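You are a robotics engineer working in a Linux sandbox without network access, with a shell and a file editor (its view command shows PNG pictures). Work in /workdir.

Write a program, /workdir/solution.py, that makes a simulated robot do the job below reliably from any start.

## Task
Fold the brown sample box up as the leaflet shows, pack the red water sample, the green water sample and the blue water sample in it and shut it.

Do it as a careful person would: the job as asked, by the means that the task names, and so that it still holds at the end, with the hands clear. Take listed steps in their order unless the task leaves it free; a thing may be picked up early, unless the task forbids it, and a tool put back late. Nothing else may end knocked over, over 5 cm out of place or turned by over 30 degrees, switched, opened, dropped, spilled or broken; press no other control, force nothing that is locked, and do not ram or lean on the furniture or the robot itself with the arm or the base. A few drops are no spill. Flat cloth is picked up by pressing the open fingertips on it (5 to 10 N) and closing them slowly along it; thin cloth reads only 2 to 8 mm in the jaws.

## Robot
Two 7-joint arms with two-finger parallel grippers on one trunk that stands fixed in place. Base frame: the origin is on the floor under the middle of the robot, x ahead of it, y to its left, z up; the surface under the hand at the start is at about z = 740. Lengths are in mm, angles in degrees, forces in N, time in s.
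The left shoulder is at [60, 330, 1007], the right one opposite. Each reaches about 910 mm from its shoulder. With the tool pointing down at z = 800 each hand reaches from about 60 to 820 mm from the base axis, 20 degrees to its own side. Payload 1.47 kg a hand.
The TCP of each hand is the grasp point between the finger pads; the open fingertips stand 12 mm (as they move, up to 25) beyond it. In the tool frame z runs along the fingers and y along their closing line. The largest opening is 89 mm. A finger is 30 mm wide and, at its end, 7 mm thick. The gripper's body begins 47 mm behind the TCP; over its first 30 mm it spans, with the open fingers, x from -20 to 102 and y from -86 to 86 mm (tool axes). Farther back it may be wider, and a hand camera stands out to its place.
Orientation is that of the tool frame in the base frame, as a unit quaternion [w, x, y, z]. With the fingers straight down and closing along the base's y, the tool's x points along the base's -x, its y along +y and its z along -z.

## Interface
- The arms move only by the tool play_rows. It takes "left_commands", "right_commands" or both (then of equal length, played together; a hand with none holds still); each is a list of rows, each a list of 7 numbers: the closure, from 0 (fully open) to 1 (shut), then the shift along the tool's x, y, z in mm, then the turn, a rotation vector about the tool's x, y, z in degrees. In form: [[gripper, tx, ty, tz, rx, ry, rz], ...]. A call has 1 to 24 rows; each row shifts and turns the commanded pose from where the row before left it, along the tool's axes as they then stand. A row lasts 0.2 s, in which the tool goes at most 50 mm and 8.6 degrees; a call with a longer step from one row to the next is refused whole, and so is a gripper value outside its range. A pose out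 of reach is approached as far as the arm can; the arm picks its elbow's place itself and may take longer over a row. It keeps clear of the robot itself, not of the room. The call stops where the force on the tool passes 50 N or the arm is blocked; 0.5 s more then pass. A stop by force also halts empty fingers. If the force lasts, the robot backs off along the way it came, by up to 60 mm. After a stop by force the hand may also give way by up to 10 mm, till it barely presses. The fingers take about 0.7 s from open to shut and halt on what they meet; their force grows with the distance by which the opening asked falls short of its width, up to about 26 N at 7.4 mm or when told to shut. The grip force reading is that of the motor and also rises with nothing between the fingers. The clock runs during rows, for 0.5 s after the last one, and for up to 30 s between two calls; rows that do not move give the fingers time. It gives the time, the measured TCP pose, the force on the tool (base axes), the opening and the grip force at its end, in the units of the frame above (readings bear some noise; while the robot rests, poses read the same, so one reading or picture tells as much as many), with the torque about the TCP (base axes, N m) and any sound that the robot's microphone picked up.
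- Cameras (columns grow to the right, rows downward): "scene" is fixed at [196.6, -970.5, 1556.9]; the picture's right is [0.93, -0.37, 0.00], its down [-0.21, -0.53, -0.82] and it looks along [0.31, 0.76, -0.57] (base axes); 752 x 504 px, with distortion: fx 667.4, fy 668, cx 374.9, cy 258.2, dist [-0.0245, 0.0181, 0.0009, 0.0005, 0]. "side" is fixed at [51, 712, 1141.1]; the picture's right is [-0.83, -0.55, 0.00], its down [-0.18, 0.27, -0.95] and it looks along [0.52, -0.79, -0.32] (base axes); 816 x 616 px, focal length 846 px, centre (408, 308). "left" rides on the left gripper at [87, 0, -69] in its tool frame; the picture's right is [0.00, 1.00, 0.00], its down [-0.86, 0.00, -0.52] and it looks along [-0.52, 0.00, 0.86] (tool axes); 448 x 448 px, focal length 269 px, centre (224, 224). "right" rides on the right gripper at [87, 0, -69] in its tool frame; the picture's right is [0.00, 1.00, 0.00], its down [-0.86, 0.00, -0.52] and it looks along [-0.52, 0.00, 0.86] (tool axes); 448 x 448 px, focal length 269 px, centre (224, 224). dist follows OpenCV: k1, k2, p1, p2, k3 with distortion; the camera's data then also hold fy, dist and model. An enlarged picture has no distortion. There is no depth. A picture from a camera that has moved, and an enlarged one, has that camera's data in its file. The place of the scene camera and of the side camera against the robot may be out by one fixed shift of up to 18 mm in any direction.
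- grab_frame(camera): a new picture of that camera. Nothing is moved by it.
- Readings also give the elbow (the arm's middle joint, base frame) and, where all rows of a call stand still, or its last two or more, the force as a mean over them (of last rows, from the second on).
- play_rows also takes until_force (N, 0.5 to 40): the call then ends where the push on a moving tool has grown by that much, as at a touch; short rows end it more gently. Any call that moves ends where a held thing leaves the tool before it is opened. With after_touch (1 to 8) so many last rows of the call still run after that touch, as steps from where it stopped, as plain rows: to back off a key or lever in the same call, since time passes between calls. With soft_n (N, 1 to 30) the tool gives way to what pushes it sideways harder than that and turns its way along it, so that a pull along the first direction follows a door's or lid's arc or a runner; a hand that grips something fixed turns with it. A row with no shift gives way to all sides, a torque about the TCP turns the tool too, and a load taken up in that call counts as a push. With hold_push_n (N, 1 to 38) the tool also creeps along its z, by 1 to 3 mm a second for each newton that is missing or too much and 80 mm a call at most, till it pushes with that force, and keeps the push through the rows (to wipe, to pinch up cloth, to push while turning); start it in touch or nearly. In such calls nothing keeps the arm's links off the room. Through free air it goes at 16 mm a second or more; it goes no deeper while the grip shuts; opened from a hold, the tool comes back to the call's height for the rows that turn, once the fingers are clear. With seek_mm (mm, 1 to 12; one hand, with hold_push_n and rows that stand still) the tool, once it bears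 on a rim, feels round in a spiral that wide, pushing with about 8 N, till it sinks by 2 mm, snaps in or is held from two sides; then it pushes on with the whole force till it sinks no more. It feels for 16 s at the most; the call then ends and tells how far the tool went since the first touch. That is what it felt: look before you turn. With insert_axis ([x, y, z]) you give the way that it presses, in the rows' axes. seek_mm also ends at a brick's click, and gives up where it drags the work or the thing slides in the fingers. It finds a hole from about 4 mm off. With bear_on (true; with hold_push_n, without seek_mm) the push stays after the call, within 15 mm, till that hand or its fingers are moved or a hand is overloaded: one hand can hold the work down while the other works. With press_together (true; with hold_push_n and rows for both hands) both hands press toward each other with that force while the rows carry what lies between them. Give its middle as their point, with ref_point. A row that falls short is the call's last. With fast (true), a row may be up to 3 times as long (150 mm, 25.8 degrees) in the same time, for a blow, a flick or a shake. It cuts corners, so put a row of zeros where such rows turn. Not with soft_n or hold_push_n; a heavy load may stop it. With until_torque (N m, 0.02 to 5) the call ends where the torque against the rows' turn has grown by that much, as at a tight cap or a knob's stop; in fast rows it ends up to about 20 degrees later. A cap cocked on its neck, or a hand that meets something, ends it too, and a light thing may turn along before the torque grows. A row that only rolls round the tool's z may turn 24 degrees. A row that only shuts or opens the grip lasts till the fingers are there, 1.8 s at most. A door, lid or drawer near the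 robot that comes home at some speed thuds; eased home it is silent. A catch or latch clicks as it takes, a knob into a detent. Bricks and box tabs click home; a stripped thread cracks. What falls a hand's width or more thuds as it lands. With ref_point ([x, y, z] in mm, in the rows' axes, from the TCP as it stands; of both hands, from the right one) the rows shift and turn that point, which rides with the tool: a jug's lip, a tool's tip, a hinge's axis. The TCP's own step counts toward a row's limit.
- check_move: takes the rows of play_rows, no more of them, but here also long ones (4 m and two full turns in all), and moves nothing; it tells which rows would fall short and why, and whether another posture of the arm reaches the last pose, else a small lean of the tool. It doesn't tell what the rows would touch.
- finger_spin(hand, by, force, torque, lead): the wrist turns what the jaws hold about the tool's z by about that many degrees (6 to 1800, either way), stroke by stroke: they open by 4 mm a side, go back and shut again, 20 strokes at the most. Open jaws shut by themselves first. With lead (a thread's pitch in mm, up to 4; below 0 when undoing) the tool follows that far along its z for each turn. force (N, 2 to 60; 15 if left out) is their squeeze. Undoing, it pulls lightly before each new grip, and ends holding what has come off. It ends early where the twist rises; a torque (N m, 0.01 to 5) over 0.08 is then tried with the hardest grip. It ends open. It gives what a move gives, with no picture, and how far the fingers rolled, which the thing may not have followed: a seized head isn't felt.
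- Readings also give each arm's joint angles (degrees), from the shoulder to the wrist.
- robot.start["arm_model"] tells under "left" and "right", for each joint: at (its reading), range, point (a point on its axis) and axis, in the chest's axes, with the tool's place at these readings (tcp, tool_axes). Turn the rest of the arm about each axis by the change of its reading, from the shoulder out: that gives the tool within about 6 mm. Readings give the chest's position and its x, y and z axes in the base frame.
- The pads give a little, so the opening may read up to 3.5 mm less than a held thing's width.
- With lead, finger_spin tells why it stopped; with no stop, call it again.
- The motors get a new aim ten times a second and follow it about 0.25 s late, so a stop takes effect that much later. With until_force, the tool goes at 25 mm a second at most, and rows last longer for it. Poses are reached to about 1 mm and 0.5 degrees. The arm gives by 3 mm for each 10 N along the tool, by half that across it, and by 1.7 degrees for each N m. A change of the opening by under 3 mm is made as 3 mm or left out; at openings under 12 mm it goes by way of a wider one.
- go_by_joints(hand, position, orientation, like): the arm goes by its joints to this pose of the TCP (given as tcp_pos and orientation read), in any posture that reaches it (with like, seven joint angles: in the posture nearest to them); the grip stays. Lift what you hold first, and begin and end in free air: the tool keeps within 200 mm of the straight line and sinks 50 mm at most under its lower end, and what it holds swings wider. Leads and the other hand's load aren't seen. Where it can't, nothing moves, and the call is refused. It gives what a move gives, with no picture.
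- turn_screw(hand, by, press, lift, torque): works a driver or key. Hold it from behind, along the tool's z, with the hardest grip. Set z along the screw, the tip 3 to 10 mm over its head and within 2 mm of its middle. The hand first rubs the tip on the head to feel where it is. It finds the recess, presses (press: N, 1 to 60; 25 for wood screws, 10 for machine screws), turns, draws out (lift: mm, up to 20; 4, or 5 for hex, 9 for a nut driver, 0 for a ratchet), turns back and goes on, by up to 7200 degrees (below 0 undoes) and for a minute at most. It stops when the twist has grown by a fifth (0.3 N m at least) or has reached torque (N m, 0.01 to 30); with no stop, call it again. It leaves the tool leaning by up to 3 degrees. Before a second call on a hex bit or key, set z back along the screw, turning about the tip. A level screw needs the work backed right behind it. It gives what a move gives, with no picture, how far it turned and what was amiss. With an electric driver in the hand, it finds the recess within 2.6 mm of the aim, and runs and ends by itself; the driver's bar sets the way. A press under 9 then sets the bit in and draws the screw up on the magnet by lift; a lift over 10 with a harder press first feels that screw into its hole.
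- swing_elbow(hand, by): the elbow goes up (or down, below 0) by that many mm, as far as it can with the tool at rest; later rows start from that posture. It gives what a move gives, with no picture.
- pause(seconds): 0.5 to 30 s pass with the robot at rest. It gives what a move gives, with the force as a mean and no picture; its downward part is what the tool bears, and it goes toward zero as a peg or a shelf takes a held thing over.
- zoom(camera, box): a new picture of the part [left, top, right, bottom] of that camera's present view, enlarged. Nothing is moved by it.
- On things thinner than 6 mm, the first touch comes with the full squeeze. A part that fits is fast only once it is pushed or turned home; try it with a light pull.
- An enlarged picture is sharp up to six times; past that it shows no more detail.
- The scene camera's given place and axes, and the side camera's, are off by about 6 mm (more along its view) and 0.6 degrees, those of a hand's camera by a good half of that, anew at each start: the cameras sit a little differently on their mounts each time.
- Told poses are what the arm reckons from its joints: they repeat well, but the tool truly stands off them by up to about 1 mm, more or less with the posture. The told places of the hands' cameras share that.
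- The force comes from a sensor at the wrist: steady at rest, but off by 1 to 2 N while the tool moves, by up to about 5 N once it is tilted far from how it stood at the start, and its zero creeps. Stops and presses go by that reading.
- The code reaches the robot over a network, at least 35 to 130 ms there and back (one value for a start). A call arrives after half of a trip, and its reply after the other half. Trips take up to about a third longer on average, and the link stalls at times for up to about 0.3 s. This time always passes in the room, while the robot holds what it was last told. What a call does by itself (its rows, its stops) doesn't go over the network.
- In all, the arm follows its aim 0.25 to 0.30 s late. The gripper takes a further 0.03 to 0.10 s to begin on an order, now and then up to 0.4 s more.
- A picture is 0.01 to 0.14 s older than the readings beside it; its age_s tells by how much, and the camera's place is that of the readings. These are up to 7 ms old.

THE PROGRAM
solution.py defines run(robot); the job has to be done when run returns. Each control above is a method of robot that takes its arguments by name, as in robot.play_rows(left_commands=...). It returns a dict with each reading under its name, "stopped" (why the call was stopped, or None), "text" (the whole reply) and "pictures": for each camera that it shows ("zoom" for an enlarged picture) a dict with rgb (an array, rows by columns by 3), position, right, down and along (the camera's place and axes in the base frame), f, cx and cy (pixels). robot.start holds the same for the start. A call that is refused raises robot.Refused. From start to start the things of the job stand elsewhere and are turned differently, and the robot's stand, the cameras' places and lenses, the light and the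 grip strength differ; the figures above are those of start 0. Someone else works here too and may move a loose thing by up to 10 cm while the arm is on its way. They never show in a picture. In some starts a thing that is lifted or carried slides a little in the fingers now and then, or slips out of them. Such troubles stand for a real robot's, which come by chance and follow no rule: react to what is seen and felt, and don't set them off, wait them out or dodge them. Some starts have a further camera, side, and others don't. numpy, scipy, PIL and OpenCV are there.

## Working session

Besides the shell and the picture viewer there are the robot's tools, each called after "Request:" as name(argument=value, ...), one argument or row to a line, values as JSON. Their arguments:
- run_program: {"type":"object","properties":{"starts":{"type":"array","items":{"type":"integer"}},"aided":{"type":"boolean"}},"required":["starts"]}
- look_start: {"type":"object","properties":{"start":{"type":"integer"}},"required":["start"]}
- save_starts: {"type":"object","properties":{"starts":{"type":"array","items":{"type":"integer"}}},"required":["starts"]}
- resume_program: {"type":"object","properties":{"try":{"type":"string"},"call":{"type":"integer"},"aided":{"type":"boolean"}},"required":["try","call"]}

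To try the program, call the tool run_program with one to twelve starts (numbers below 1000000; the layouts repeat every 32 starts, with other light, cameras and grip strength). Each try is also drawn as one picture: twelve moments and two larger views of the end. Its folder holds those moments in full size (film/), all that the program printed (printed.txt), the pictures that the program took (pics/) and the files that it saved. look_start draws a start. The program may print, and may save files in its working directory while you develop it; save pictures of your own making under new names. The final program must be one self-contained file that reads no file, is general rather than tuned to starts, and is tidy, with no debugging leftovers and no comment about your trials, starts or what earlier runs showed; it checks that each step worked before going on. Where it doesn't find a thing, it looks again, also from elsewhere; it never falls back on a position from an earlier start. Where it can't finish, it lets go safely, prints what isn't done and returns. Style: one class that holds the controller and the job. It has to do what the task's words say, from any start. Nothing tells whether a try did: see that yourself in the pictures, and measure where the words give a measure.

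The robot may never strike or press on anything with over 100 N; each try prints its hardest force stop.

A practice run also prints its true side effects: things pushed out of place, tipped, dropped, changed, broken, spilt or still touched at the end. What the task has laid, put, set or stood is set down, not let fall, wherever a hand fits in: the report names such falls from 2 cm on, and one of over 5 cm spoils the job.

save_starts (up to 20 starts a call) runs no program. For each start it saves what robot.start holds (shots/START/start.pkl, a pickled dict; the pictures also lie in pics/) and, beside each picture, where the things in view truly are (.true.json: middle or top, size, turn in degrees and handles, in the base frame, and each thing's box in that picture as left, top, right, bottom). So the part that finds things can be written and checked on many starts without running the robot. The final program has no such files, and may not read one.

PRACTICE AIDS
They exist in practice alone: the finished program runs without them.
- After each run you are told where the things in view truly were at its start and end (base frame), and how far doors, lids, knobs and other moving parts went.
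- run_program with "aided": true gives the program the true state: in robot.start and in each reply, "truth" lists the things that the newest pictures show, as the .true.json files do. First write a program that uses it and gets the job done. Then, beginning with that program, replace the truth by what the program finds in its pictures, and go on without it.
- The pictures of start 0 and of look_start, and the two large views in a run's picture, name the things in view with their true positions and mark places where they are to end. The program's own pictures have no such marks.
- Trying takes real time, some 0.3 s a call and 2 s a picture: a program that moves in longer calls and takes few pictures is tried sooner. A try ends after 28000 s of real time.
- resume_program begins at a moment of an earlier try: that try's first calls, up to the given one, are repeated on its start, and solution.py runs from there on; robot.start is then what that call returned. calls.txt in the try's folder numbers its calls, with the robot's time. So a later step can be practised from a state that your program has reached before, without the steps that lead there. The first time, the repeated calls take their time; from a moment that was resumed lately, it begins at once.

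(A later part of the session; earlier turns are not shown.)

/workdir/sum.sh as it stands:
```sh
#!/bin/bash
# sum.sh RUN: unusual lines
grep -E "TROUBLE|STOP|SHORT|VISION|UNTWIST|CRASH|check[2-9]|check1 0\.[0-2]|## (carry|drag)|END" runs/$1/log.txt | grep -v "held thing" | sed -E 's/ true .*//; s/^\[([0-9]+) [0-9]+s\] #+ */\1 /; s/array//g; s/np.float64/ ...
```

Request:
run_program(
  starts=[54,55,56,57,58,59,60,61,62,63,68,82],
  aided=true,
)

```text
start 54: the program ran to its end; ended at 714 s after 415 calls; force stops 0; side effects: none; picture: runs/058_start54/film.png
truly, at the start (base frame, mm): brown sample box middle [468.0, -4.0, 741.0], turned -128.0 degrees; red water sample middle [376.0, -162.0, 754.0], turned 142.0 degrees; brown sample box inside top [469.0, -5.0, 743.0], turned -128.0 degrees; green water sample middle [557.0, -276.0, 754.0], turned 45.0 degrees; blue water sample middle [634.0, 118.0, 754.0], turned -119.0 degrees; brown sample box left front ear middle [459.0, 133.0, 741.0], turned to -0.0 degrees (shut 90.0, open 0.0); brown sample box wall top middle [378.0, 65.0, 741.0], turned to -0.0 degrees (shut 90.0, open 0.0); brown sample box front wall middle [398.0, 50.0, 741.0], turned to -0.0 degrees (shut 90.0, open 0.0); brown sample box inner wall middle [359.0, 80.0, 741.0], turned to -0.0 degrees (shut 90.0, open 0.0); brown sample box left side middle [531.0, 78.0, 741.0], turned to 0.0 degrees (shut 90.0, open 0.0); brown sample box right back ear middle [474.0, -139.0, 741.0], turned to 0.0 degrees (shut 90.0, open 0.0); brown sample box right side middle [405.0, -85.0, 741.0], turned to 0.0 degrees (shut 90.0, open 0.0); brown sample box left back ear middle [600.0, 24.0, 741.0], turned to 0.0 degrees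 (shut 90.0, open 0.0); brown sample box right front ear middle [333.0, -30.0, 741.0], turned to -0.0 degrees (shut 90.0, open 0.0); brown sample box right lid wing middle [548.0, -184.0, 741.0], turned to 0.0 degrees (shut 90.0, open 0.0); brown sample box back wall middle [538.0, -58.0, 741.0], turned to -0.0 degrees (shut 90.0, open 0.0)
truly, at the end (base frame, mm): brown sample box middle [507.0, 3.0, 741.0], turned 178.0 degrees; red water sample middle [554.0, -5.0, 757.0], turned -93.0 degrees; brown sample box inside top [507.0, 2.0, 743.0], turned 178.0 degrees; green water sample middle [509.0, 0.0, 757.0], turned -93.0 degrees; blue water sample middle [464.0, 0.0, 757.0], turned -92.0 degrees; brown sample box right front ear middle [455.0, 69.0, 763.0], turned to 89.5 degrees (shut 90.0, open 0.0)
truly, parts that move: brown sample box left front ear turns from 90 (shut) to 0 (open) degrees: -0 at the start, -59.4 to 161.5 on the way, 89.5 at the end; brown sample box wall top turns from 90 (shut) to 0 (open) degrees: -0 at the start, -0 to 82.1 on the way, 79.9 at the end; brown sample box front wall turns from 90 (shut) to 0 (open) degrees: -0 at the start, -0.2 to 92.8 on the way, 89.4 at the end; brown sample box inner wall turns from 90 (shut) to 0 (open) degrees: -0 at the start, -0 to 147.2 on the way, 99 at the end; brown sample box left side turns from 90 (shut) to 0 (open) degrees: 0 at the start, 0 to 154.7 on the way, 89.5 at the end; brown sample box right back ear turns from 90 (shut) to 0 (open) degrees: 0 at the start, -51.7 to 166.9 on the way, 89.5 at the end; brown sample box right side turns from 90 (shut) to 0 (open) degrees: 0 at the start, 0 to 152.4 on the way, 89.5 at the end; brown sample box left back ear turns from 90 (shut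) to 0 (open) degrees: 0 at the start, -59.4 to 162.1 on the way, 89.4 at the end
The box is folded, packed and shut.

start 55: the program ran to its end; ended at 635 s after 345 calls; force stops 0; side effects: none; picture: runs/058_start55/film.png
truly, at the start (base frame, mm): brown sample box middle [351.0, -26.0, 741.0], turned -97.0 degrees; red water sample middle [399.0, -200.0, 754.0], turned -112.0 degrees; brown sample box inside top [352.0, -26.0, 743.0], turned -97.0 degrees; green water sample middle [515.0, -211.0, 754.0], turned 136.0 degrees; blue water sample middle [393.0, 228.0, 754.0], turned 174.0 degrees; box leaflet middle [779.0, 131.0, 873.0], turned -88.0 degrees; brown sample box left lid wing middle [535.0, 45.0, 741.0], turned to 0.0 degrees (shut 90.0, open 0.0); brown sample box left back ear middle [450.0, 65.0, 741.0], turned to 0.0 degrees (shut 90.0, open 0.0); brown sample box right back ear middle [425.0, -139.0, 741.0], turned to 0.0 degrees (shut 90.0, open 0.0); brown sample box right side middle [338.0, -128.0, 741.0], turned to 0.0 degrees (shut 90.0, open 0.0); brown sample box left side middle [363.0, 76.0, 741.0], turned to 0.0 degrees (shut 90.0, open 0.0); brown sample box right lid wing middle [512.0, -140.0, 741.0], turned to 0.0 degrees (shut 90.0, open 0.0); brown sample box lid middle [521.0, -47.0, 741.0], turned to -0.0 degrees (shut 90.0, open 0.0); brown sample box lid flap middle [598.0, -56.0, 741.0], turned to 0.0 degrees (shut 90.0, open 0.0); brown sample box back wall middle [438.0, -37.0, 741.0], turned to -0.0 degrees (shut 90.0, open 0.0); brown sample box right front ear middle [248.0, -117.0, 741.0], turned to -0.0 degrees (shut 90.0, open 0.0)
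truly, at the end (base frame, mm): brown sample box middle [429.0, 64.0, 742.0], turned -124.0 degrees; red water sample middle [399.0, -200.0, 754.0], turned -112.0 degrees; brown sample box inside top [431.0, 63.0, 743.0], turned -124.0 degrees; green water sample middle [581.0, 160.0, 754.0], turned 162.0 degrees; blue water sample middle [393.0, 228.0, 754.0], turned 174.0 degrees; brown sample box wall top middle [353.0, 116.0, 779.0], turned to 32.1 degrees (shut 90.0, open 0.0); brown sample box left front ear middle [407.0, 146.0, 764.0], turned to 88.5 degrees (shut 90.0, open 0.0); brown sample box inner wall middle [370.0, 105.0, 786.0], turned to 86.4 degrees (shut 90.0, open 0.0); brown sample box front wall middle [364.0, 109.0, 759.0], turned to 53.0 degrees (shut 90.0, open 0.0); brown sample box left side middle [476.0, 132.0, 763.0], turned to 88.1 degrees (shut 90.0, open 0.0); brown sample box right front ear middle [345.0, 55.0, 764.0], turned to 87.9 degrees (shut 90.0, open 0.0)
truly, parts that move: brown sample box left lid wing turns from 90 (shut) to 0 (open) degrees: 0 at the start, 0 to 0.5 on the way, 0.5 at the end; brown sample box left back ear turns from 90 (shut) to 0 (open) degrees: 0 at the start, -68.5 to 158.8 on the way, 88.9 at the end; brown sample box right back ear turns from 90 (shut) to 0 (open) degrees: 0 at the start, -64.5 to 164.7 on the way, 91.3 at the end; brown sample box right side turns from 90 (shut) to 0 (open) degrees: 0 at the start, 0 to 156.2 on the way, 87.8 at the end; brown sample box left side turns from 90 (shut) to 0 (open) degrees: 0 at the start, 0 to 157.5 on the way, 88.1 at the end; brown sample box right lid wing turns from 90 (shut) to 0 (open) degrees: 0 at the start, 0 to 0.3 on the way, 0.3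 at the end; brown sample box lid turns from 90 (shut) to 0 (open) degrees: -0 at the start, -0.5 to 0.9 on the way, 0 at the end; brown sample box lid flap turns from 90 (shut) to 0 (open) degrees: 0 at the start, -0.1 to 0.3 on the way, 0.3 at the end
While trying to fold the wall top: the inner wall binds.
While trying to fold the wall top: the inner wall binds.
Stopped: could not fold the wall top. Not done: folding the wall top, folding the left wing, folding the right wing, folding the flap, folding the back wall, folding the lid, packing the red sample, packing the green sample, packing the blue sample.

start 56: the program ran to its end; ended at 762 s after 431 calls; force stops 0; side effects: none; picture: runs/058_start56/film.png
truly, at the start (base frame, mm): brown sample box middle [513.0, -16.0, 741.0], turned -146.0 degrees; red water sample middle [335.0, -54.0, 754.0], turned -150.0 degrees; brown sample box inside top [514.0, -18.0, 743.0], turned -146.0 degrees; green water sample middle [458.0, -191.0, 754.0], turned -45.0 degrees; blue water sample middle [795.0, 46.0, 754.0], turned -43.0 degrees; brown sample box inner wall middle [436.0, 98.0, 741.0], turned to 0.0 degrees (shut 90.0, open 0.0); brown sample box wall top middle [449.0, 77.0, 741.0], turned to -0.0 degrees (shut 90.0, open 0.0); brown sample box front wall middle [463.0, 57.0, 741.0], turned to -0.0 degrees (shut 90.0, open 0.0); brown sample box left front ear middle [547.0, 116.0, 741.0], turned to -0.0 degrees (shut 90.0, open 0.0); brown sample box right front ear middle [377.0, 1.0, 741.0], turned to -0.0 degrees (shut 90.0, open 0.0); brown sample box left side middle [598.0, 42.0, 741.0], turned to 0.0 degrees (shut 90.0, open 0.0); brown sample box right side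 middle [428.0, -74.0, 741.0], turned to 0.0 degrees (shut 90.0, open 0.0); brown sample box right back ear middle [477.0, -146.0, 741.0], turned to 0.0 degrees (shut 90.0, open 0.0); brown sample box right lid wing middle [534.0, -212.0, 741.0], turned to 0.0 degrees (shut 90.0, open 0.0); brown sample box back wall middle [563.0, -89.0, 741.0], turned to -0.0 degrees (shut 90.0, open 0.0); brown sample box left back ear middle [647.0, -31.0, 741.0], turned to 0.0 degrees (shut 90.0, open 0.0)
truly, at the end (base frame, mm): brown sample box middle [580.0, 67.0, 741.0], turned 150.0 degrees; red water sample middle [619.0, 40.0, 757.0], turned -119.0 degrees; brown sample box inside top [579.0, 66.0, 743.0], turned 150.0 degrees; green water sample middle [579.0, 63.0, 757.0], turned -120.0 degrees; blue water sample middle [539.0, 86.0, 757.0], turned -120.0 degrees; brown sample box right side middle [509.0, 108.0, 763.0], turned to 89.5 degrees (shut 90.0, open 0.0); brown sample box right lid wing middle [511.0, 101.0, 766.0], turned to 90.0 degrees (shut 90.0, open 0.0); brown sample box right front ear middle [564.0, 149.0, 763.0], turned to 89.6 degrees (shut 90.0, open 0.0)
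truly, parts that move: brown sample box inner wall turns from 90 (shut) to 0 (open) degrees: 0 at the start, 0 to 146.9 on the way, 100.8 at the end; brown sample box wall top turns from 90 (shut) to 0 (open) degrees: -0 at the start, -0 to 80.5 on the way, 78 at the end; brown sample box front wall turns from 90 (shut) to 0 (open) degrees: -0 at the start, -0.2 to 91.9 on the way, 89.5 at the end; brown sample box left front ear turns from 90 (shut) to 0 (open) degrees: -0 at the start, -27.9 to 157.9 on the way, 89.6 at the end; brown sample box right front ear turns from 90 (shut) to 0 (open) degrees: -0 at the start, -60.2 to 162.1 on the way, 89.6 at the end; brown sample box left side turns from 90 (shut) to 0 (open) degrees: 0 at the start, 0 to 146.4 on the way, 89.5 at the end; brown sample box right side turns from 90 (shut) to 0 (open) degrees: 0 at the start, 0 to 154.9 on the way, 89.5 at the end; brown sample box right back ear turns from 90 (shut) to 0 (open) degrees: 0 at the start, -60.2 to 162.8 on the way, 89.7 at the end
The box is folded, packed and shut.

start 57: the program ran to its end; ended at 766 s after 434 calls; force stops 1, the hardest at 50 N; side effects: none; picture: runs/058_start57/film.png
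truly, at the start (base frame, mm): brown sample box middle [545.0, -18.0, 741.0], turned -104.0 degrees; red water sample middle [283.0, -87.0, 754.0], turned -60.0 degrees; brown sample box inside top [547.0, -18.0, 743.0], turned -104.0 degrees; green water sample middle [395.0, -178.0, 754.0], turned 11.0 degrees; blue water sample middle [540.0, 177.0, 754.0], turned 36.0 degrees; brown sample box right front ear middle [432.0, -96.0, 741.0], turned to -0.0 degrees (shut 90.0, open 0.0); brown sample box right side middle [520.0, -118.0, 741.0], turned to 0.0 degrees (shut 90.0, open 0.0); brown sample box left front ear middle [483.0, 104.0, 741.0], turned to -0.0 degrees (shut 90.0, open 0.0); brown sample box right back ear middle [605.0, -139.0, 741.0], turned to 0.0 degrees (shut 90.0, open 0.0); brown sample box front wall middle [460.0, 4.0, 741.0], turned to -0.0 degrees (shut 90.0, open 0.0); brown sample box wall top middle [435.0, 10.0, 741.0], turned to -0.0 degrees (shut 90.0, open 0.0); brown sample box inner wall middle [412.0, 16.0, 741.0], turned to 0.0 degrees (shut 90.0, open 0.0); brown sample box left side middle [570.0, 82.0, 741.0], turned to 0.0 degrees (shut 90.0, open 0.0); brown sample box back wall middle [631.0, -40.0, 741.0], turned to -0.0 degrees (shut 90.0, open 0.0); brown sample box right lid wing middle [691.0, -151.0, 741.0], turned to 0.0 degrees (shut 90.0, open 0.0); brown sample box left back ear middle [655.0, 60.0, 741.0], turned to 0.0 degrees (shut 90.0, open 0.0)
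truly, at the end (base frame, mm): brown sample box middle [474.0, 4.0, 741.0], turned 179.0 degrees; red water sample middle [520.0, 0.0, 757.0], turned -89.0 degrees; brown sample box inside top [474.0, 2.0, 743.0], turned 179.0 degrees; green water sample middle [476.0, -2.0, 757.0], turned -90.0 degrees; blue water sample middle [428.0, -1.0, 757.0], turned -91.0 degrees; brown sample box right front ear middle [420.0, 68.0, 763.0], turned to 89.5 degrees (shut 90.0, open 0.0); brown sample box wall top middle [474.0, 68.0, 785.0], turned to 83.4 degrees (shut 90.0, open 0.0); brown sample box right back ear middle [416.0, -58.0, 763.0], turned to 90.1 degrees (shut 90.0, open 0.0)
truly, parts that move: brown sample box right front ear turns from 90 (shut) to 0 (open) degrees: -0 at the start, -58.3 to 164.4 on the way, 89.5 at the end; brown sample box right side turns from 90 (shut) to 0 (open) degrees: 0 at the start, 0 to 154.3 on the way, 89.6 at the end; brown sample box left front ear turns from 90 (shut) to 0 (open) degrees: -0 at the start, -49.7 to 160.1 on the way, 89.5 at the end; brown sample box right back ear turns from 90 (shut) to 0 (open) degrees: 0 at the start, -58.2 to 164.3 on the way, 90.1 at the end; brown sample box front wall turns from 90 (shut) to 0 (open) degrees: -0 at the start, -0.1 to 90.7 on the way, 89.3 at the end; brown sample box wall top turns from 90 (shut) to 0 (open) degrees: -0 at the start, -0 to 85.7 on the way, 83.4 at the end; brown sample box inner wall turns from 90 (shut) to 0 (open) degrees: 0 at the start, 0 to 148.8 on the way, 95.6 at the end; brown sample box left side turns from 90 (shut) to 0 (open) degrees: 0 at the start, 0 to 151.9 on the way, 89.5 at the end
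While trying to fold the right front ear: the left hand is blocked.
The box is folded, packed and shut.

start 58: the program ran to its end; ended at 862 s after 476 calls; force stops 0; side effects: none; picture: runs/058_start58/film.png
truly, at the start (base frame, mm): brown sample box middle [543.0, 70.0, 741.0], turned -145.0 degrees; red water sample middle [409.0, -44.0, 754.0], turned 84.0 degrees; brown sample box inside top [544.0, 69.0, 743.0], turned -145.0 degrees; green water sample middle [506.0, -153.0, 754.0], turned 127.0 degrees; blue water sample middle [832.0, 134.0, 754.0], turned 27.0 degrees; brown sample box right back ear middle [508.0, -61.0, 741.0], turned to 0.0 degrees (shut 90.0, open 0.0); brown sample box right lid wing middle [565.0, -126.0, 741.0], turned to 0.0 degrees (shut 90.0, open 0.0); brown sample box inner wall middle [465.0, 183.0, 741.0], turned to -0.0 degrees (shut 90.0, open 0.0); brown sample box wall top middle [479.0, 163.0, 741.0], turned to -0.0 degrees (shut 90.0, open 0.0); brown sample box front wall middle [493.0, 143.0, 741.0], turned to -0.0 degrees (shut 90.0, open 0.0); brown sample box right side middle [458.0, 11.0, 741.0], turned to 0.0 degrees (shut 90.0, open 0.0); brown sample box right front ear middle [407.0, 86.0, 741.0], turned to -0.0 degrees (shut 90.0, open 0.0); brown sample box left front ear middle [576.0, 203.0, 741.0], turned to -0.0 degrees (shut 90.0, open 0.0); brown sample box lid middle [640.0, -71.0, 741.0], turned to -0.0 degrees (shut 90.0, open 0.0); brown sample box back wall middle [593.0, -3.0, 741.0], turned to -0.0 degrees (shut 90.0, open 0.0); brown sample box lid flap middle [685.0, -136.0, 741.0], turned to 0.0 degrees (shut 90.0, open 0.0)
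truly, at the end (base frame, mm): brown sample box middle [594.0, 63.0, 741.0], turned 179.0 degrees; red water sample middle [639.0, 57.0, 757.0], turned -90.0 degrees; brown sample box inside top [594.0, 61.0, 743.0], turned 179.0 degrees; green water sample middle [594.0, 57.0, 757.0], turned -92.0 degrees; blue water sample middle [549.0, 60.0, 757.0], turned -90.0 degrees; brown sample box right front ear middle [540.0, 127.0, 763.0], turned to 89.5 degrees (shut 90.0, open 0.0)
truly, parts that move: brown sample box right back ear turns from 90 (shut) to 0 (open) degrees: 0 at the start, -54 to 159.3 on the way, 89.6 at the end; brown sample box right lid wing turns from 90 (shut) to 0 (open) degrees: 0 at the start, 0 to 161.2 on the way, 89.8 at the end; brown sample box inner wall turns from 90 (shut) to 0 (open) degrees: -0 at the start, -0 to 146 on the way, 100.5 at the end; brown sample box wall top turns from 90 (shut) to 0 (open) degrees: -0 at the start, -0 to 80.7 on the way, 78.4 at the end; brown sample box front wall turns from 90 (shut) to 0 (open) degrees: -0 at the start, -0.2 to 92.5 on the way, 89.5 at the end; brown sample box right side turns from 90 (shut) to 0 (open) degrees: 0 at the start, 0 to 153 on the way, 89.5 at the end; brown sample box right front ear turns from 90 (shut) to 0 (open) degrees: -0 at the start, -54 to 163.8 on the way, 89.5 at the end; brown sample box left front ear turns from 90 (shut) to 0 (open) degrees: -0 at the start, -27.9 to 163.5 on the way, 89.6 at the end
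While trying to fold the right back ear: a hand does not get to its place.
The box is folded, packed and shut.

start 59: the program ran to its end; ended at 709 s after 407 calls; force stops 0; side effects: none; picture: runs/058_start59/film.png
truly, at the start (base frame, mm): brown sample box middle [533.0, -74.0, 741.0], turned -128.0 degrees; red water sample middle [299.0, -120.0, 754.0], turned -62.0 degrees; brown sample box inside top [534.0, -75.0, 743.0], turned -128.0 degrees; green water sample middle [446.0, -248.0, 754.0], turned 153.0 degrees; blue water sample middle [672.0, 90.0, 754.0], turned 94.0 degrees; brown sample box right lid wing middle [614.0, -254.0, 741.0], turned to 0.0 degrees (shut 90.0, open 0.0); brown sample box right back ear middle [539.0, -209.0, 741.0], turned to 0.0 degrees (shut 90.0, open 0.0); brown sample box left front ear middle [524.0, 63.0, 741.0], turned to -0.0 degrees (shut 90.0, open 0.0); brown sample box inner wall middle [423.0, 10.0, 741.0], turned to 0.0 degrees (shut 90.0, open 0.0); box leaflet middle [801.0, -350.0, 873.0], turned -122.0 degrees; brown sample box wall top middle [443.0, -5.0, 741.0], turned to -0.0 degrees (shut 90.0, open 0.0); brown sample box front wall middle [463.0, -20.0, 741.0], turned to -0.0 degrees (shut 90.0, open 0.0); brown sample box left side middle [595.0, 8.0, 741.0], turned to 0.0 degrees (shut 90.0, open 0.0); brown sample box right side middle [470.0, -156.0, 741.0], turned to 0.0 degrees (shut 90.0, open 0.0); brown sample box lid middle [668.0, -178.0, 741.0], turned to -0.0 degrees (shut 90.0, open 0.0); brown sample box back wall middle [602.0, -128.0, 741.0], turned to -0.0 degrees (shut 90.0, open 0.0)
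truly, at the end (base frame, mm): brown sample box middle [475.0, 5.0, 741.0], turned 180.0 degrees; red water sample middle [521.0, 1.0, 757.0], turned -90.0 degrees; brown sample box inside top [475.0, 3.0, 743.0], turned 180.0 degrees; green water sample middle [476.0, 0.0, 757.0], turned -90.0 degrees; blue water sample middle [430.0, 0.0, 757.0], turned -90.0 degrees; brown sample box right front ear middle [421.0, 69.0, 763.0], turned to 89.5 degrees (shut 90.0, open 0.0); brown sample box wall top middle [476.0, 69.0, 785.0], turned to 80.5 degrees (shut 90.0, open 0.0); brown sample box right back ear middle [418.0, -58.0, 763.0], turned to 89.6 degrees (shut 90.0, open 0.0)
truly, parts that move: brown sample box right lid wing turns from 90 (shut) to 0 (open) degrees: 0 at the start, 0 to 156.7 on the way, 92.3 at the end; brown sample box right back ear turns from 90 (shut) to 0 (open) degrees: 0 at the start, -45.2 to 160.7 on the way, 89.6 at the end; brown sample box left front ear turns from 90 (shut) to 0 (open) degrees: -0 at the start, -27.9 to 164.9 on the way, 89.5 at the end; brown sample box inner wall turns from 90 (shut) to 0 (open) degrees: 0 at the start, 0 to 147.2 on the way, 98.4 at the end; brown sample box wall top turns from 90 (shut) to 0 (open) degrees: -0 at the start, -0 to 82.6 on the way, 80.5 at the end; brown sample box front wall turns from 90 (shut) to 0 (open) degrees: -0 at the start, -0.2 to 91.2 on the way, 89.4 at the end; brown sample box left side turns from 90 (shut) to 0 (open) degrees: 0 at the start, 0 to 146.5 on the way, 89.8 at the end; brown sample box right side turns from 90 (shut) to 0 (open) degrees: 0 at the start, 0 to 150.6 on the way, 89.6 at the end
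The box is folded, packed and shut.

start 60: the program ran to its end; ended at 1036 s after 577 calls; force stops 1, the hardest at 50 N; side effects: none; picture: runs/058_start60/film.png
truly, at the start (base frame, mm): brown sample box middle [405.0, -20.0, 741.0], turned -95.0 degrees; red water sample middle [390.0, -245.0, 754.0], turned -4.0 degrees; brown sample box inside top [407.0, -20.0, 743.0], turned -95.0 degrees; green water sample middle [485.0, -253.0, 754.0], turned -18.0 degrees; blue water sample middle [417.0, 208.0, 754.0], turned 1.0 degrees; brown sample box left side middle [414.0, 83.0, 741.0], turned to 0.0 degrees (shut 90.0, open 0.0); brown sample box left back ear middle [502.0, 74.0, 741.0], turned to 0.0 degrees (shut 90.0, open 0.0); brown sample box left front ear middle [324.0, 91.0, 741.0], turned to -0.0 degrees (shut 90.0, open 0.0); brown sample box back wall middle [493.0, -28.0, 741.0], turned to -0.0 degrees (shut 90.0, open 0.0); brown sample box left lid wing middle [587.0, 56.0, 741.0], turned to 0.0 degrees (shut 90.0, open 0.0); brown sample box right side middle [395.0, -123.0, 741.0], turned to 0.0 degrees (shut 90.0, open 0.0); brown sample box front wall middle [317.0, -12.0, 741.0], turned to -0.0 degrees (shut 90.0, open 0.0); brown sample box right back ear middle [483.0, -131.0, 741.0], turned to 0.0 degrees (shut 90.0, open 0.0); brown sample box lid middle [575.0, -36.0, 741.0], turned to -0.0 degrees (shut 90.0, open 0.0); brown sample box wall top middle [292.0, -10.0, 741.0], turned to -0.0 degrees (shut 90.0, open 0.0); brown sample box right front ear middle [305.0, -114.0, 741.0], turned to -0.0 degrees (shut 90.0, open 0.0)
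truly, at the end (base frame, mm): brown sample box middle [335.0, 13.0, 741.0], turned -120.0 degrees; red water sample middle [343.0, 65.0, 757.0], turned -22.0 degrees; brown sample box inside top [336.0, 12.0, 743.0], turned -120.0 degrees; green water sample middle [338.0, 11.0, 757.0], turned -29.0 degrees; blue water sample middle [295.0, -19.0, 757.0], turned -40.0 degrees; brown sample box right lid wing middle [372.0, -96.0, 816.0], turned to 93.9 degrees (shut 90.0, open 0.0); brown sample box left front ear middle [307.0, 92.0, 763.0], turned to 89.5 degrees (shut 90.0, open 0.0); brown sample box lid flap middle [406.0, -28.0, 883.0], turned to 60.5 degrees (shut 90.0, open 0.0); brown sample box left side middle [375.0, 84.0, 763.0], turned to 89.3 degrees (shut 90.0, open 0.0); brown sample box right back ear middle [359.0, -67.0, 763.0], turned to 94.4 degrees (shut 90.0, open 0.0); brown sample box wall top middle [279.0, 44.0, 785.0], turned to 88.5 degrees (shut 90.0, open 0.0); brown sample box right side middle [294.0, -58.0, 763.0], turned to 89.4 degrees (shut 90.0, open 0.0); brown sample box lid middle [424.0, -38.0, 814.0], turned to 79.5 degrees (shut 90.0, open 0.0); brown sample box front wall middle [277.0, 46.0, 763.0], turned to 89.3 degrees (shut 90.0, open 0.0); brown sample box inner wall middle [283.0, 42.0, 764.0], turned to 90.5 degrees (shut 90.0, open 0.0); brown sample box left lid wing middle [447.0, 36.0, 816.0], turned to 93.9 degrees (shut 90.0, open 0.0)
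truly, parts that move: brown sample box left side turns from 90 (shut) to 0 (open) degrees: 0 at the start, 0 to 155.6 on the way, 89.3 at the end; brown sample box left back ear turns from 90 (shut) to 0 (open) degrees: 0 at the start, -62.5 to 164 on the way, 91.8 at the end; brown sample box left front ear turns from 90 (shut) to 0 (open) degrees: -0 at the start, -62.5 to 163.1 on the way, 89.5 at the end; brown sample box back wall turns from 90 (shut) to 0 (open) degrees: -0 at the start, -1.1 to 48.7 on the way, 15.5 at the end; brown sample box left lid wing turns from 90 (shut) to 0 (open) degrees: 0 at the start, 0 to 158 on the way, 93.9 at the end; brown sample box right side turns from 90 (shut) to 0 (open) degrees: 0 at the start, 0 to 157.4 on the way, 89.4 at the end; brown sample box front wall turns from 90 (shut) to 0 (open) degrees: -0 at the start, -0.1 to 90.7 on the way, 89.3 at the end; brown sample box right back ear turns from 90 (shut) to 0 (open) degrees: 0 at the start, -68.3 to 160.8 on the way, 94.4 at the end
While trying to fold the right front ear: the left hand is blocked.
While trying to fold the lid: the flap does not go in.
While trying to fold the lid: the flap does not go in.
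Stopped: could not fold the lid. Not done: folding the lid.

start 61: the program ran to its end; ended at 800 s after 421 calls; force stops 0; side effects: none; picture: runs/058_start61/film.png
truly, at the start (base frame, mm): brown sample box middle [603.0, -154.0, 741.0], turned 57.0 degrees; red water sample middle [514.0, -333.0, 754.0], turned 54.0 degrees; brown sample box inside top [602.0, -153.0, 743.0], turned 57.0 degrees; green water sample middle [385.0, -238.0, 754.0], turned 107.0 degrees; blue water sample middle [696.0, 67.0, 754.0], turned -54.0 degrees; brown sample box right lid wing middle [507.0, 18.0, 741.0], turned to 0.0 degrees (shut 90.0, open 0.0); brown sample box lid flap middle [393.0, -19.0, 741.0], turned to 0.0 degrees (shut 90.0, open 0.0); brown sample box lid middle [459.0, -61.0, 741.0], turned to -0.0 degrees (shut 90.0, open 0.0); brown sample box right back ear middle [585.0, -20.0, 741.0], turned to 0.0 degrees (shut 90.0, open 0.0); brown sample box left back ear middle [474.0, -193.0, 741.0], turned to 0.0 degrees (shut 90.0, open 0.0); brown sample box back wall middle [529.0, -106.0, 741.0], turned to -0.0 degrees (shut 90.0, open 0.0); brown sample box left side middle [547.0, -241.0, 741.0], turned to 0.0 degrees (shut 90.0, open 0.0); brown sample box left lid wing middle [406.0, -138.0, 741.0], turned to 0.0 degrees (shut 90.0, open 0.0); brown sample box right side middle [659.0, -67.0, 741.0], turned to 0.0 degrees (shut 90.0, open 0.0); brown sample box left front ear middle [623.0, -289.0, 741.0], turned to -0.0 degrees (shut 90.0, open 0.0); brown sample box front wall middle [677.0, -202.0, 741.0], turned to -0.0 degrees (shut 90.0, open 0.0)
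truly, at the end (base frame, mm): brown sample box middle [478.0, -213.0, 741.0], turned 1.0 degrees; red water sample middle [432.0, -207.0, 757.0], turned 91.0 degrees; brown sample box inside top [478.0, -212.0, 743.0], turned 1.0 degrees; green water sample middle [477.0, -210.0, 757.0], turned -91.0 degrees; blue water sample middle [525.0, -207.0, 757.0], turned 91.0 degrees; brown sample box left front ear middle [425.0, -277.0, 763.0], turned to 89.6 degrees (shut 90.0, open 0.0); brown sample box wall top middle [479.0, -277.0, 785.0], turned to 77.1 degrees (shut 90.0, open 0.0); brown sample box left side middle [397.0, -214.0, 763.0], turned to 89.7 degrees (shut 90.0, open 0.0); brown sample box left lid wing middle [401.0, -209.0, 765.0], turned to 90.2 degrees (shut 90.0, open 0.0); brown sample box front wall middle [479.0, -280.0, 763.0], turned to 89.5 degrees (shut 90.0, open 0.0); brown sample box inner wall middle [479.0, -273.0, 765.0], turned to 101.7 degrees (shut 90.0, open 0.0); brown sample box lid flap middle [479.0, -269.0, 761.0], turned to 84.9 degrees (shut 90.0, open 0.0); brown sample box lid middle [478.0, -207.0, 781.0], turned to 94.9 degrees (shut 90.0, open 0.0); brown sample box right front ear middle [534.0, -276.0, 763.0], turned to 89.6 degrees (shut 90.0, open 0.0); brown sample box left back ear middle [421.0, -151.0, 763.0], turned to 91.0 degrees (shut 90.0, open 0.0); brown sample box back wall middle [478.0, -146.0, 763.0], turned to 88.2 degrees (shut 90.0, open 0.0)
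truly, parts that move: brown sample box right lid wing turns from 90 (shut) to 0 (open) degrees: 0 at the start, 0 to 158.8 on the way, 93.8 at the end; brown sample box lid flap turns from 90 (shut) to 0 (open) degrees: 0 at the start, -0.1 to 108.4 on the way, 84.9 at the end; brown sample box lid turns from 90 (shut) to 0 (open) degrees: -0 at the start, -0.4 to 94.9 on the way, 94.9 at the end; brown sample box right back ear turns from 90 (shut) to 0 (open) degrees: 0 at the start, -27.9 to 159.4 on the way, 89.4 at the end; brown sample box left back ear turns from 90 (shut) to 0 (open) degrees: 0 at the start, -47.1 to 164.8 on the way, 91 at the end; brown sample box back wall turns from 90 (shut) to 0 (open) degrees: -0 at the start, -1.1 to 90.6 on the way, 88.2 at the end; brown sample box left side turns from 90 (shut) to 0 (open) degrees: 0 at the start, 0 to 151.1 on the way, 89.7 at the end; brown sample box left lid wing turns from 90 (shut) to 0 (open) degrees: 0 at the start, 0 to 159.1 on the way, 90.2 at the end
The box is folded, packed and shut.

start 62: the program ran to its end; ended at 751 s after 423 calls; force stops 0; side effects: none; picture: runs/058_start62/film.png
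truly, at the start (base frame, mm): brown sample box middle [394.0, -27.0, 741.0], turned -82.0 degrees; red water sample middle [396.0, -197.0, 754.0], turned 141.0 degrees; brown sample box inside top [395.0, -27.0, 743.0], turned -82.0 degrees; green water sample middle [544.0, -186.0, 754.0], turned -24.0 degrees; blue water sample middle [418.0, 200.0, 754.0], turned -65.0 degrees; brown sample box left back ear middle [466.0, 87.0, 741.0], turned to 0.0 degrees (shut 90.0, open 0.0); brown sample box left side middle [379.0, 75.0, 741.0], turned to 0.0 degrees (shut 90.0, open 0.0); brown sample box left lid wing middle [553.0, 89.0, 741.0], turned to 0.0 degrees (shut 90.0, open 0.0); brown sample box back wall middle [481.0, -15.0, 741.0], turned to -0.0 degrees (shut 90.0, open 0.0); brown sample box left front ear middle [290.0, 62.0, 741.0], turned to -0.0 degrees (shut 90.0, open 0.0); brown sample box lid middle [563.0, -3.0, 741.0], turned to -0.0 degrees (shut 90.0, open 0.0); brown sample box right side middle [408.0, -129.0, 741.0], turned to 0.0 degrees (shut 90.0, open 0.0); brown sample box right front ear middle [319.0, -142.0, 741.0], turned to -0.0 degrees (shut 90.0, open 0.0); brown sample box right back ear middle [495.0, -117.0, 741.0], turned to 0.0 degrees (shut 90.0, open 0.0); brown sample box front wall middle [306.0, -39.0, 741.0], turned to -0.0 degrees (shut 90.0, open 0.0); brown sample box lid flap middle [641.0, 8.0, 741.0], turned to 0.0 degrees (shut 90.0, open 0.0)
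truly, at the end (base frame, mm): brown sample box middle [376.0, 1.0, 741.0], turned -121.0 degrees; red water sample middle [403.0, 39.0, 757.0], turned -31.0 degrees; brown sample box inside top [378.0, 0.0, 743.0], turned -121.0 degrees; green water sample middle [382.0, 2.0, 757.0], turned -29.0 degrees; blue water sample middle [357.0, -39.0, 757.0], turned -30.0 degrees; brown sample box left front ear middle [350.0, 80.0, 763.0], turned to 89.6 degrees (shut 90.0, open 0.0); brown sample box right side middle [335.0, -69.0, 763.0], turned to 90.9 degrees (shut 90.0, open 0.0); brown sample box right lid wing middle [342.0, -67.0, 766.0], turned to 94.8 degrees (shut 90.0, open 0.0); brown sample box right back ear middle [402.0, -80.0, 763.0], turned to 89.4 degrees (shut 90.0, open 0.0); brown sample box left side middle [418.0, 71.0, 763.0], turned to 90.7 degrees (shut 90.0, open 0.0); brown sample box wall top middle [322.0, 33.0, 785.0], turned to 77.6 degrees (shut 90.0, open 0.0); brown sample box left lid wing middle [420.0, 65.0, 766.0], turned to 90.2 degrees (shut 90.0, open 0.0); brown sample box front wall middle [319.0, 35.0, 763.0], turned to 89.5 degrees (shut 90.0, open 0.0); brown sample box inner wall middle [325.0, 31.0, 765.0], turned to 101.3 degrees (shut 90.0, open 0.0)
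truly, parts that move: brown sample box left back ear turns from 90 (shut) to 0 (open) degrees: 0 at the start, -65.4 to 158.1 on the way, 89.4 at the end; brown sample box left side turns from 90 (shut) to 0 (open) degrees: 0 at the start, 0 to 156.5 on the way, 90.7 at the end; brown sample box left lid wing turns from 90 (shut) to 0 (open) degrees: 0 at the start, 0 to 159.4 on the way, 90.2 at the end; brown sample box back wall turns from 90 (shut) to 0 (open) degrees: -0 at the start, -1.1 to 90.6 on the way, 87.2 at the end; brown sample box left front ear turns from 90 (shut) to 0 (open) degrees: -0 at the start, -65.4 to 165.1 on the way, 89.6 at the end; brown sample box lid turns from 90 (shut) to 0 (open) degrees: -0 at the start, -0.5 to 94.8 on the way, 94.8 at the end; brown sample box right side turns from 90 (shut) to 0 (open) degrees: 0 at the start, 0 to 157 on the way, 90.9 at the end; brown sample box right front ear turns from 90 (shut) to 0 (open) degrees: -0 at the start, -67 to 172 on the way, 89.6 at the end
The box is folded, packed and shut.

start 63: the program ran to its end; ended at 954 s after 531 calls; force stops 1, the hardest at 50 N; side effects: none; picture: runs/058_start63/film.png
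truly, at the start (base frame, mm): brown sample box middle [575.0, -32.0, 742.0], turned -96.0 degrees; red water sample middle [492.0, -198.0, 754.0], turned 152.0 degrees; brown sample box inside top [577.0, -32.0, 743.0], turned -96.0 degrees; green water sample middle [751.0, -186.0, 755.0], turned 102.0 degrees; blue water sample middle [534.0, 187.0, 754.0], turned -35.0 degrees; brown sample box left front ear middle [497.0, 80.0, 741.0], turned to 0.0 degrees (shut 90.0, open 0.0); brown sample box inner wall middle [438.0, -17.0, 742.0], turned to 0.0 degrees (shut 90.0, open 0.0); brown sample box wall top middle [463.0, -19.0, 742.0], turned to 0.0 degrees (shut 90.0, open 0.0); brown sample box front wall middle [487.0, -22.0, 742.0], turned to -0.0 degrees (shut 90.0, open 0.0); brown sample box left side middle [587.0, 70.0, 742.0], turned to 0.0 degrees (shut 90.0, open 0.0); brown sample box right front ear middle [474.0, -124.0, 742.0], turned to -0.0 degrees (shut 90.0, open 0.0); brown sample box left back ear middle [674.0, 60.0, 742.0], turned to 0.0 degrees (shut 90.0, open 0.0); brown sample box right side middle [564.0, -135.0, 742.0], turned to -0.0 degrees (shut 90.0, open 0.0); brown sample box back wall middle [663.0, -42.0, 742.0], turned to -0.0 degrees (shut 90.0, open 0.0); brown sample box left lid wing middle [758.0, 41.0, 742.0], turned to 0.0 degrees (shut 90.0, open 0.0); brown sample box right back ear middle [651.0, -144.0, 742.0], turned to 0.0 degrees (shut 90.0, open 0.0)
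truly, at the end (base frame, mm): brown sample box middle [594.0, 58.0, 741.0], turned 30.0 degrees; red water sample middle [550.0, 37.0, 757.0], turned 122.0 degrees; brown sample box inside top [593.0, 59.0, 743.0], turned 30.0 degrees; green water sample middle [591.0, 63.0, 757.0], turned 121.0 degrees; blue water sample middle [632.0, 85.0, 757.0], turned 120.0 degrees
truly, parts that move: brown sample box left front ear turns from 90 (shut) to 0 (open) degrees: 0 at the start, -53.4 to 162 on the way, 89.6 at the end; brown sample box inner wall turns from 90 (shut) to 0 (open) degrees: 0 at the start, 0 to 147.7 on the way, 101.3 at the end; brown sample box wall top turns from 90 (shut) to 0 (open) degrees: 0 at the start, 0 to 80.1 on the way, 77.6 at the end; brown sample box front wall turns from 90 (shut) to 0 (open) degrees: -0 at the start, -0.2 to 91.4 on the way, 89.5 at the end; brown sample box left side turns from 90 (shut) to 0 (open) degrees: 0 at the start, 0 to 152.9 on the way, 90 at the end; brown sample box right front ear turns from 90 (shut) to 0 (open) degrees: -0 at the start, -53.6 to 162.1 on the way, 89.6 at the end; brown sample box left back ear turns from 90 (shut) to 0 (open) degrees: 0 at the start, -53.4 to 159.1 on the way, 89.4 at the end; brown sample box right side turns from 90 (shut) to 0 (open) degrees: -0 at the start, -0 to 152.9 on the way, 90 at the end
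While trying to fold the wall top: the right hand is blocked.
The box is folded, packed and shut.

start 68: the program ran to its end; ended at 876 s after 476 calls; force stops 0; side effects: none; picture: runs/058_start68/film.png
truly, at the start (base frame, mm): brown sample box middle [615.0, 80.0, 741.0], turned -142.0 degrees; red water sample middle [669.0, -204.0, 754.0], turned -5.0 degrees; brown sample box inside top [616.0, 78.0, 743.0], turned -142.0 degrees; green water sample middle [430.0, 25.0, 754.0], turned -92.0 degrees; blue water sample middle [716.0, 217.0, 754.0], turned 115.0 degrees; brown sample box inner wall middle [529.0, 187.0, 741.0], turned to 0.0 degrees (shut 90.0, open 0.0); brown sample box right front ear middle [478.0, 86.0, 741.0], turned to -0.0 degrees (shut 90.0, open 0.0); brown sample box wall top middle [544.0, 168.0, 741.0], turned to -0.0 degrees (shut 90.0, open 0.0); brown sample box front wall middle [560.0, 149.0, 741.0], turned to -0.0 degrees (shut 90.0, open 0.0); brown sample box right side middle [534.0, 15.0, 741.0], turned to 0.0 degrees (shut 90.0, open 0.0); brown sample box left front ear middle [639.0, 215.0, 741.0], turned to -0.0 degrees (shut 90.0, open 0.0); brown sample box right back ear middle [589.0, -53.0, 741.0], turned to 0.0 degrees (shut 90.0, open 0.0); brown sample box right lid wing middle [650.0, -114.0, 741.0], turned to 0.0 degrees (shut 90.0, open 0.0); brown sample box left side middle [696.0, 144.0, 741.0], turned to 0.0 degrees (shut 90.0, open 0.0); brown sample box back wall middle [670.0, 11.0, 741.0], turned to -0.0 degrees (shut 90.0, open 0.0); brown sample box lid middle [721.0, -54.0, 741.0], turned to -0.0 degrees (shut 90.0, open 0.0)
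truly, at the end (base frame, mm): brown sample box middle [627.0, -58.0, 741.0], turned 31.0 degrees; red water sample middle [587.0, -81.0, 757.0], turned -59.0 degrees; brown sample box inside top [626.0, -57.0, 743.0], turned 31.0 degrees; green water sample middle [623.0, -58.0, 757.0], turned -61.0 degrees; blue water sample middle [663.0, -30.0, 757.0], turned 120.0 degrees
truly, parts that move: brown sample box inner wall turns from 90 (shut) to 0 (open) degrees: 0 at the start, 0 to 150.5 on the way, 100.4 at the end; brown sample box right front ear turns from 90 (shut) to 0 (open) degrees: -0 at the start, -55.4 to 164.8 on the way, 89.6 at the end; brown sample box wall top turns from 90 (shut) to 0 (open) degrees: -0 at the start, -0 to 80.9 on the way, 78.6 at the end; brown sample box front wall turns from 90 (shut) to 0 (open) degrees: -0 at the start, -0.1 to 92.4 on the way, 89.5 at the end; brown sample box right side turns from 90 (shut) to 0 (open) degrees: 0 at the start, 0 to 153.4 on the way, 89.6 at the end; brown sample box left front ear turns from 90 (shut) to 0 (open) degrees: -0 at the start, -27.4 to 159.7 on the way, 89.6 at the end; brown sample box right back ear turns from 90 (shut) to 0 (open) degrees: 0 at the start, -55.4 to 160.9 on the way, 89.6 at the end; brown sample box right lid wing turns from 90 (shut) to 0 (open) degrees: 0 at the start, 0 to 161.2 on the way, 94.6 at the end
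While trying to fold the front wall: a hand does not get to its place.
The box is folded, packed and shut.

start 82: the program ran to its end; ended at 839 s after 478 calls; force stops 0; side effects: none; picture: runs/058_start82/film.png
truly, at the start (base frame, mm): brown sample box middle [518.0, 33.0, 741.0], turned -120.0 degrees; red water sample middle [424.0, -94.0, 754.0], turned 17.0 degrees; brown sample box inside top [519.0, 33.0, 743.0], turned -120.0 degrees; green water sample middle [508.0, -194.0, 754.0], turned 1.0 degrees; blue water sample middle [645.0, 224.0, 754.0], turned -80.0 degrees; brown sample box left front ear middle [490.0, 168.0, 741.0], turned to -0.0 degrees (shut 90.0, open 0.0); brown sample box inner wall middle [398.0, 102.0, 741.0], turned to -0.0 degrees (shut 90.0, open 0.0); brown sample box wall top middle [419.0, 90.0, 741.0], turned to -0.0 degrees (shut 90.0, open 0.0); brown sample box front wall middle [441.0, 77.0, 741.0], turned to -0.0 degrees (shut 90.0, open 0.0); brown sample box left side middle [569.0, 123.0, 741.0], turned to 0.0 degrees (shut 90.0, open 0.0); brown sample box right side middle [466.0, -56.0, 741.0], turned to 0.0 degrees (shut 90.0, open 0.0); brown sample box right back ear middle [542.0, -100.0, 741.0], turned to 0.0 degrees (shut 90.0, open 0.0); brown sample box right front ear middle [388.0, -11.0, 741.0], turned to -0.0 degrees (shut 90.0, open 0.0); brown sample box right lid wing middle [622.0, -134.0, 741.0], turned to 0.0 degrees (shut 90.0, open 0.0); brown sample box left back ear middle [645.0, 79.0, 741.0], turned to 0.0 degrees (shut 90.0, open 0.0); brown sample box back wall middle [594.0, -11.0, 741.0], turned to -0.0 degrees (shut 90.0, open 0.0)
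truly, at the end (base frame, mm): brown sample box middle [580.0, 65.0, 741.0], turned 151.0 degrees; red water sample middle [621.0, 40.0, 757.0], turned -118.0 degrees; brown sample box inside top [579.0, 63.0, 743.0], turned 151.0 degrees; green water sample middle [579.0, 62.0, 757.0], turned -120.0 degrees; blue water sample middle [536.0, 82.0, 757.0], turned -119.0 degrees; brown sample box right side middle [509.0, 105.0, 763.0], turned to 89.5 degrees (shut 90.0, open 0.0); brown sample box right front ear middle [563.0, 147.0, 763.0], turned to 89.6 degrees (shut 90.0, open 0.0); brown sample box right lid wing middle [510.0, 98.0, 766.0], turned to 90.0 degrees (shut 90.0, open 0.0)
truly, parts that move: brown sample box left front ear turns from 90 (shut) to 0 (open) degrees: -0 at the start, -39.3 to 157.7 on the way, 89.5 at the end; brown sample box inner wall turns from 90 (shut) to 0 (open) degrees: -0 at the start, -0 to 147.1 on the way, 100.4 at the end; brown sample box wall top turns from 90 (shut) to 0 (open) degrees: -0 at the start, -0 to 80.9 on the way, 78.5 at the end; brown sample box front wall turns from 90 (shut) to 0 (open) degrees: -0 at the start, -0.6 to 91.9 on the way, 89.5 at the end; brown sample box left side turns from 90 (shut) to 0 (open) degrees: 0 at the start, 0 to 149.1 on the way, 89.5 at the end; brown sample box right side turns from 90 (shut) to 0 (open) degrees: 0 at the start, 0 to 154.1 on the way, 89.5 at the end; brown sample box right back ear turns from 90 (shut) to 0 (open) degrees: 0 at the start, -57.5 to 171 on the way, 89.7 at the end; brown sample box right front ear turns from 90 (shut) to 0 (open) degrees: -0 at the start, -57.5 to 163.4 on the way, 89.6 at the end
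The box is folded, packed and shut.
```

```bash
cd /workdir; for s in 55 57 60 63; do echo "== $s"; W=150 ./sum.sh 058_start$s | tr ';' '\n' | grep -v -E "carry|UNTWIST" | head -24; done; for s in 54 55 56 57 58 59 60 61 62 63 68 82; do echo -n "$s: "; grep TIGHT runs/058_start$s/log.txt | sed -E 's/^\[([0-9]+).*TIGHT/\1:/; s/\.0//g' | tr '\n' ';'; echo; done
```

```text
== 55
36 drag [352.4 -25.7 -97. ] -> [ 380. 0. -120.] ['green']
207 TROUBLE the inner wall binds
221 check3 0.37 at [407.6 12.6] -123.2 A=50 B=17 C=73 err [0.8 0.3] -0.2 
241 TROUBLE the inner wall binds
257 check3 0.38 at [410.8 14.3] -123.0 A=51 B=16 C=73 err [1. 0.] -0.0 
299 check3 0.38 at [432.7 48.8] -124.0 A=51 B=37 C=84 err [1. 0.1] -0.0 
342 check3 0.38 at [430.3 64.8] -124.1 A=52 B=38 C=77 err [1.1 0.6] -0.1 
345 END ['wall top', 'left wing', 'right wing', 'flap', 'back wall', 'lid']

== 57
36 drag [ 548.7 -17.8 -104.3] -> [ 470. 0. -180.] ['green', 'blue']
146 STOP stopped in row 22 (right hand): the force on the tool passed its limit at 50 N (the readings are from after the stop)
 t
146 TROUBLE the left hand is blocked
160 check3 0.37 at [490.1 -29. ] -179.7 Rf=61 err [-0.3 -0.6] -0.1 
273 drag [ 500.8 -29.1 -180.3] -> [ 470. 0. -180.] []
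434 END []

== 60
34 drag [406.1 -20.2 -95.2] -> [ 410. -30. -120.] []
120 STOP stopped in row 14 (right hand): the force on the tool passed its limit at 50 N (the readings are from after the stop)
 t
120 TROUBLE the left hand is blocked
134 check3 0.37 at [420.7 -36.6] -118.2 Rf=44 err [-0.7 -0.2] 0.1 
309 drag [ 435.5 -29.4 -118.5] -> [ 410. -30. -120.] []
404 SHORT left hand : row 17 (row 17: joint 6, 7 at its end 
 short by 7.0 mm and 13.0 degrees)
410 check1 0.34 at [418. -35.3] -119.0 D=59 L=13 err [ 5. -3.8] 0.4 VISION-OFF
410 drag [ 418. -35.3 -119. ] -> [ 410. -30. -120.] []
415 check1 0.32 at [418.2 -36. ] -119.2 err [ 5.5 -4.5] 0.6 VISION-OFF
417 hover at [418.2 -36. ] -119.2 err [ 5.4 -4.6] 0.4 VISION-OFF
437 check4 0.20 at [407.4 -25.2] -119.8 err [-0.5 0.7] -0.4 
473 check3 0.25 at [400.1 -21.9] -119.5 D=38 L=62 err [ 5.4 -3.6] 0.5 VISION-OFF
476 hover at [400.1 -21.9] -119.5 err [ 5.4 -3.6] 0.4 VISION-OFF
507 check3 0.37 at [391.7 -18.8] -119.5 D=23 L=81 err [-1.1 0.2] 0.2 
521 TROUBLE the flap does not go in
538 check3 0.36 at [363. -3.3] -119.6 D=15 L=80 err [-1. 0.7] 0.4 
554 TROUBLE the flap does not go in
576 check3 0.36 at [333.7 12.9] -119.5 D=15 L=80 err [-0.9 -0.1] 0.2 
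577 END ['lid']

== 63
34 drag [580. -32. -96.6] -> [ 530. 90. -210.] ['red', 'blue']
243 check3 0.36 at [552. 109.] -209.0 A=51 B=36 C=86 err [1.1 0.3] 0.0 
286 check3 0.34 ['green'] at [562.3 122.5] -208.2 A=52 B=35 C=84 err [1.2 0.2] -0.0 
286 drag [ 562.3 122.5 -208.2] -> [ 620. 60. -330.] ['red']
336 STOP stopped in row 2 (right hand): the force on the tool passed its limit at 50 N (the readings are from after the stop)
 th
336 TROUBLE the right hand is blocked
423 drag [ 635. 63.1 -330.9] -> [ 590. 60. -330.] []
531 END []

54: 
55: 
56: 
57: 
58: 
59: 
60: 525: -2 -2 226 1 39;557: -2 -2 226 1 39;
61: 
62: 280: 226 4 4 1 11;282: 4 4 4 2 2;
63: 340: -2 -2 226 1 19;
68: 
82: 
```

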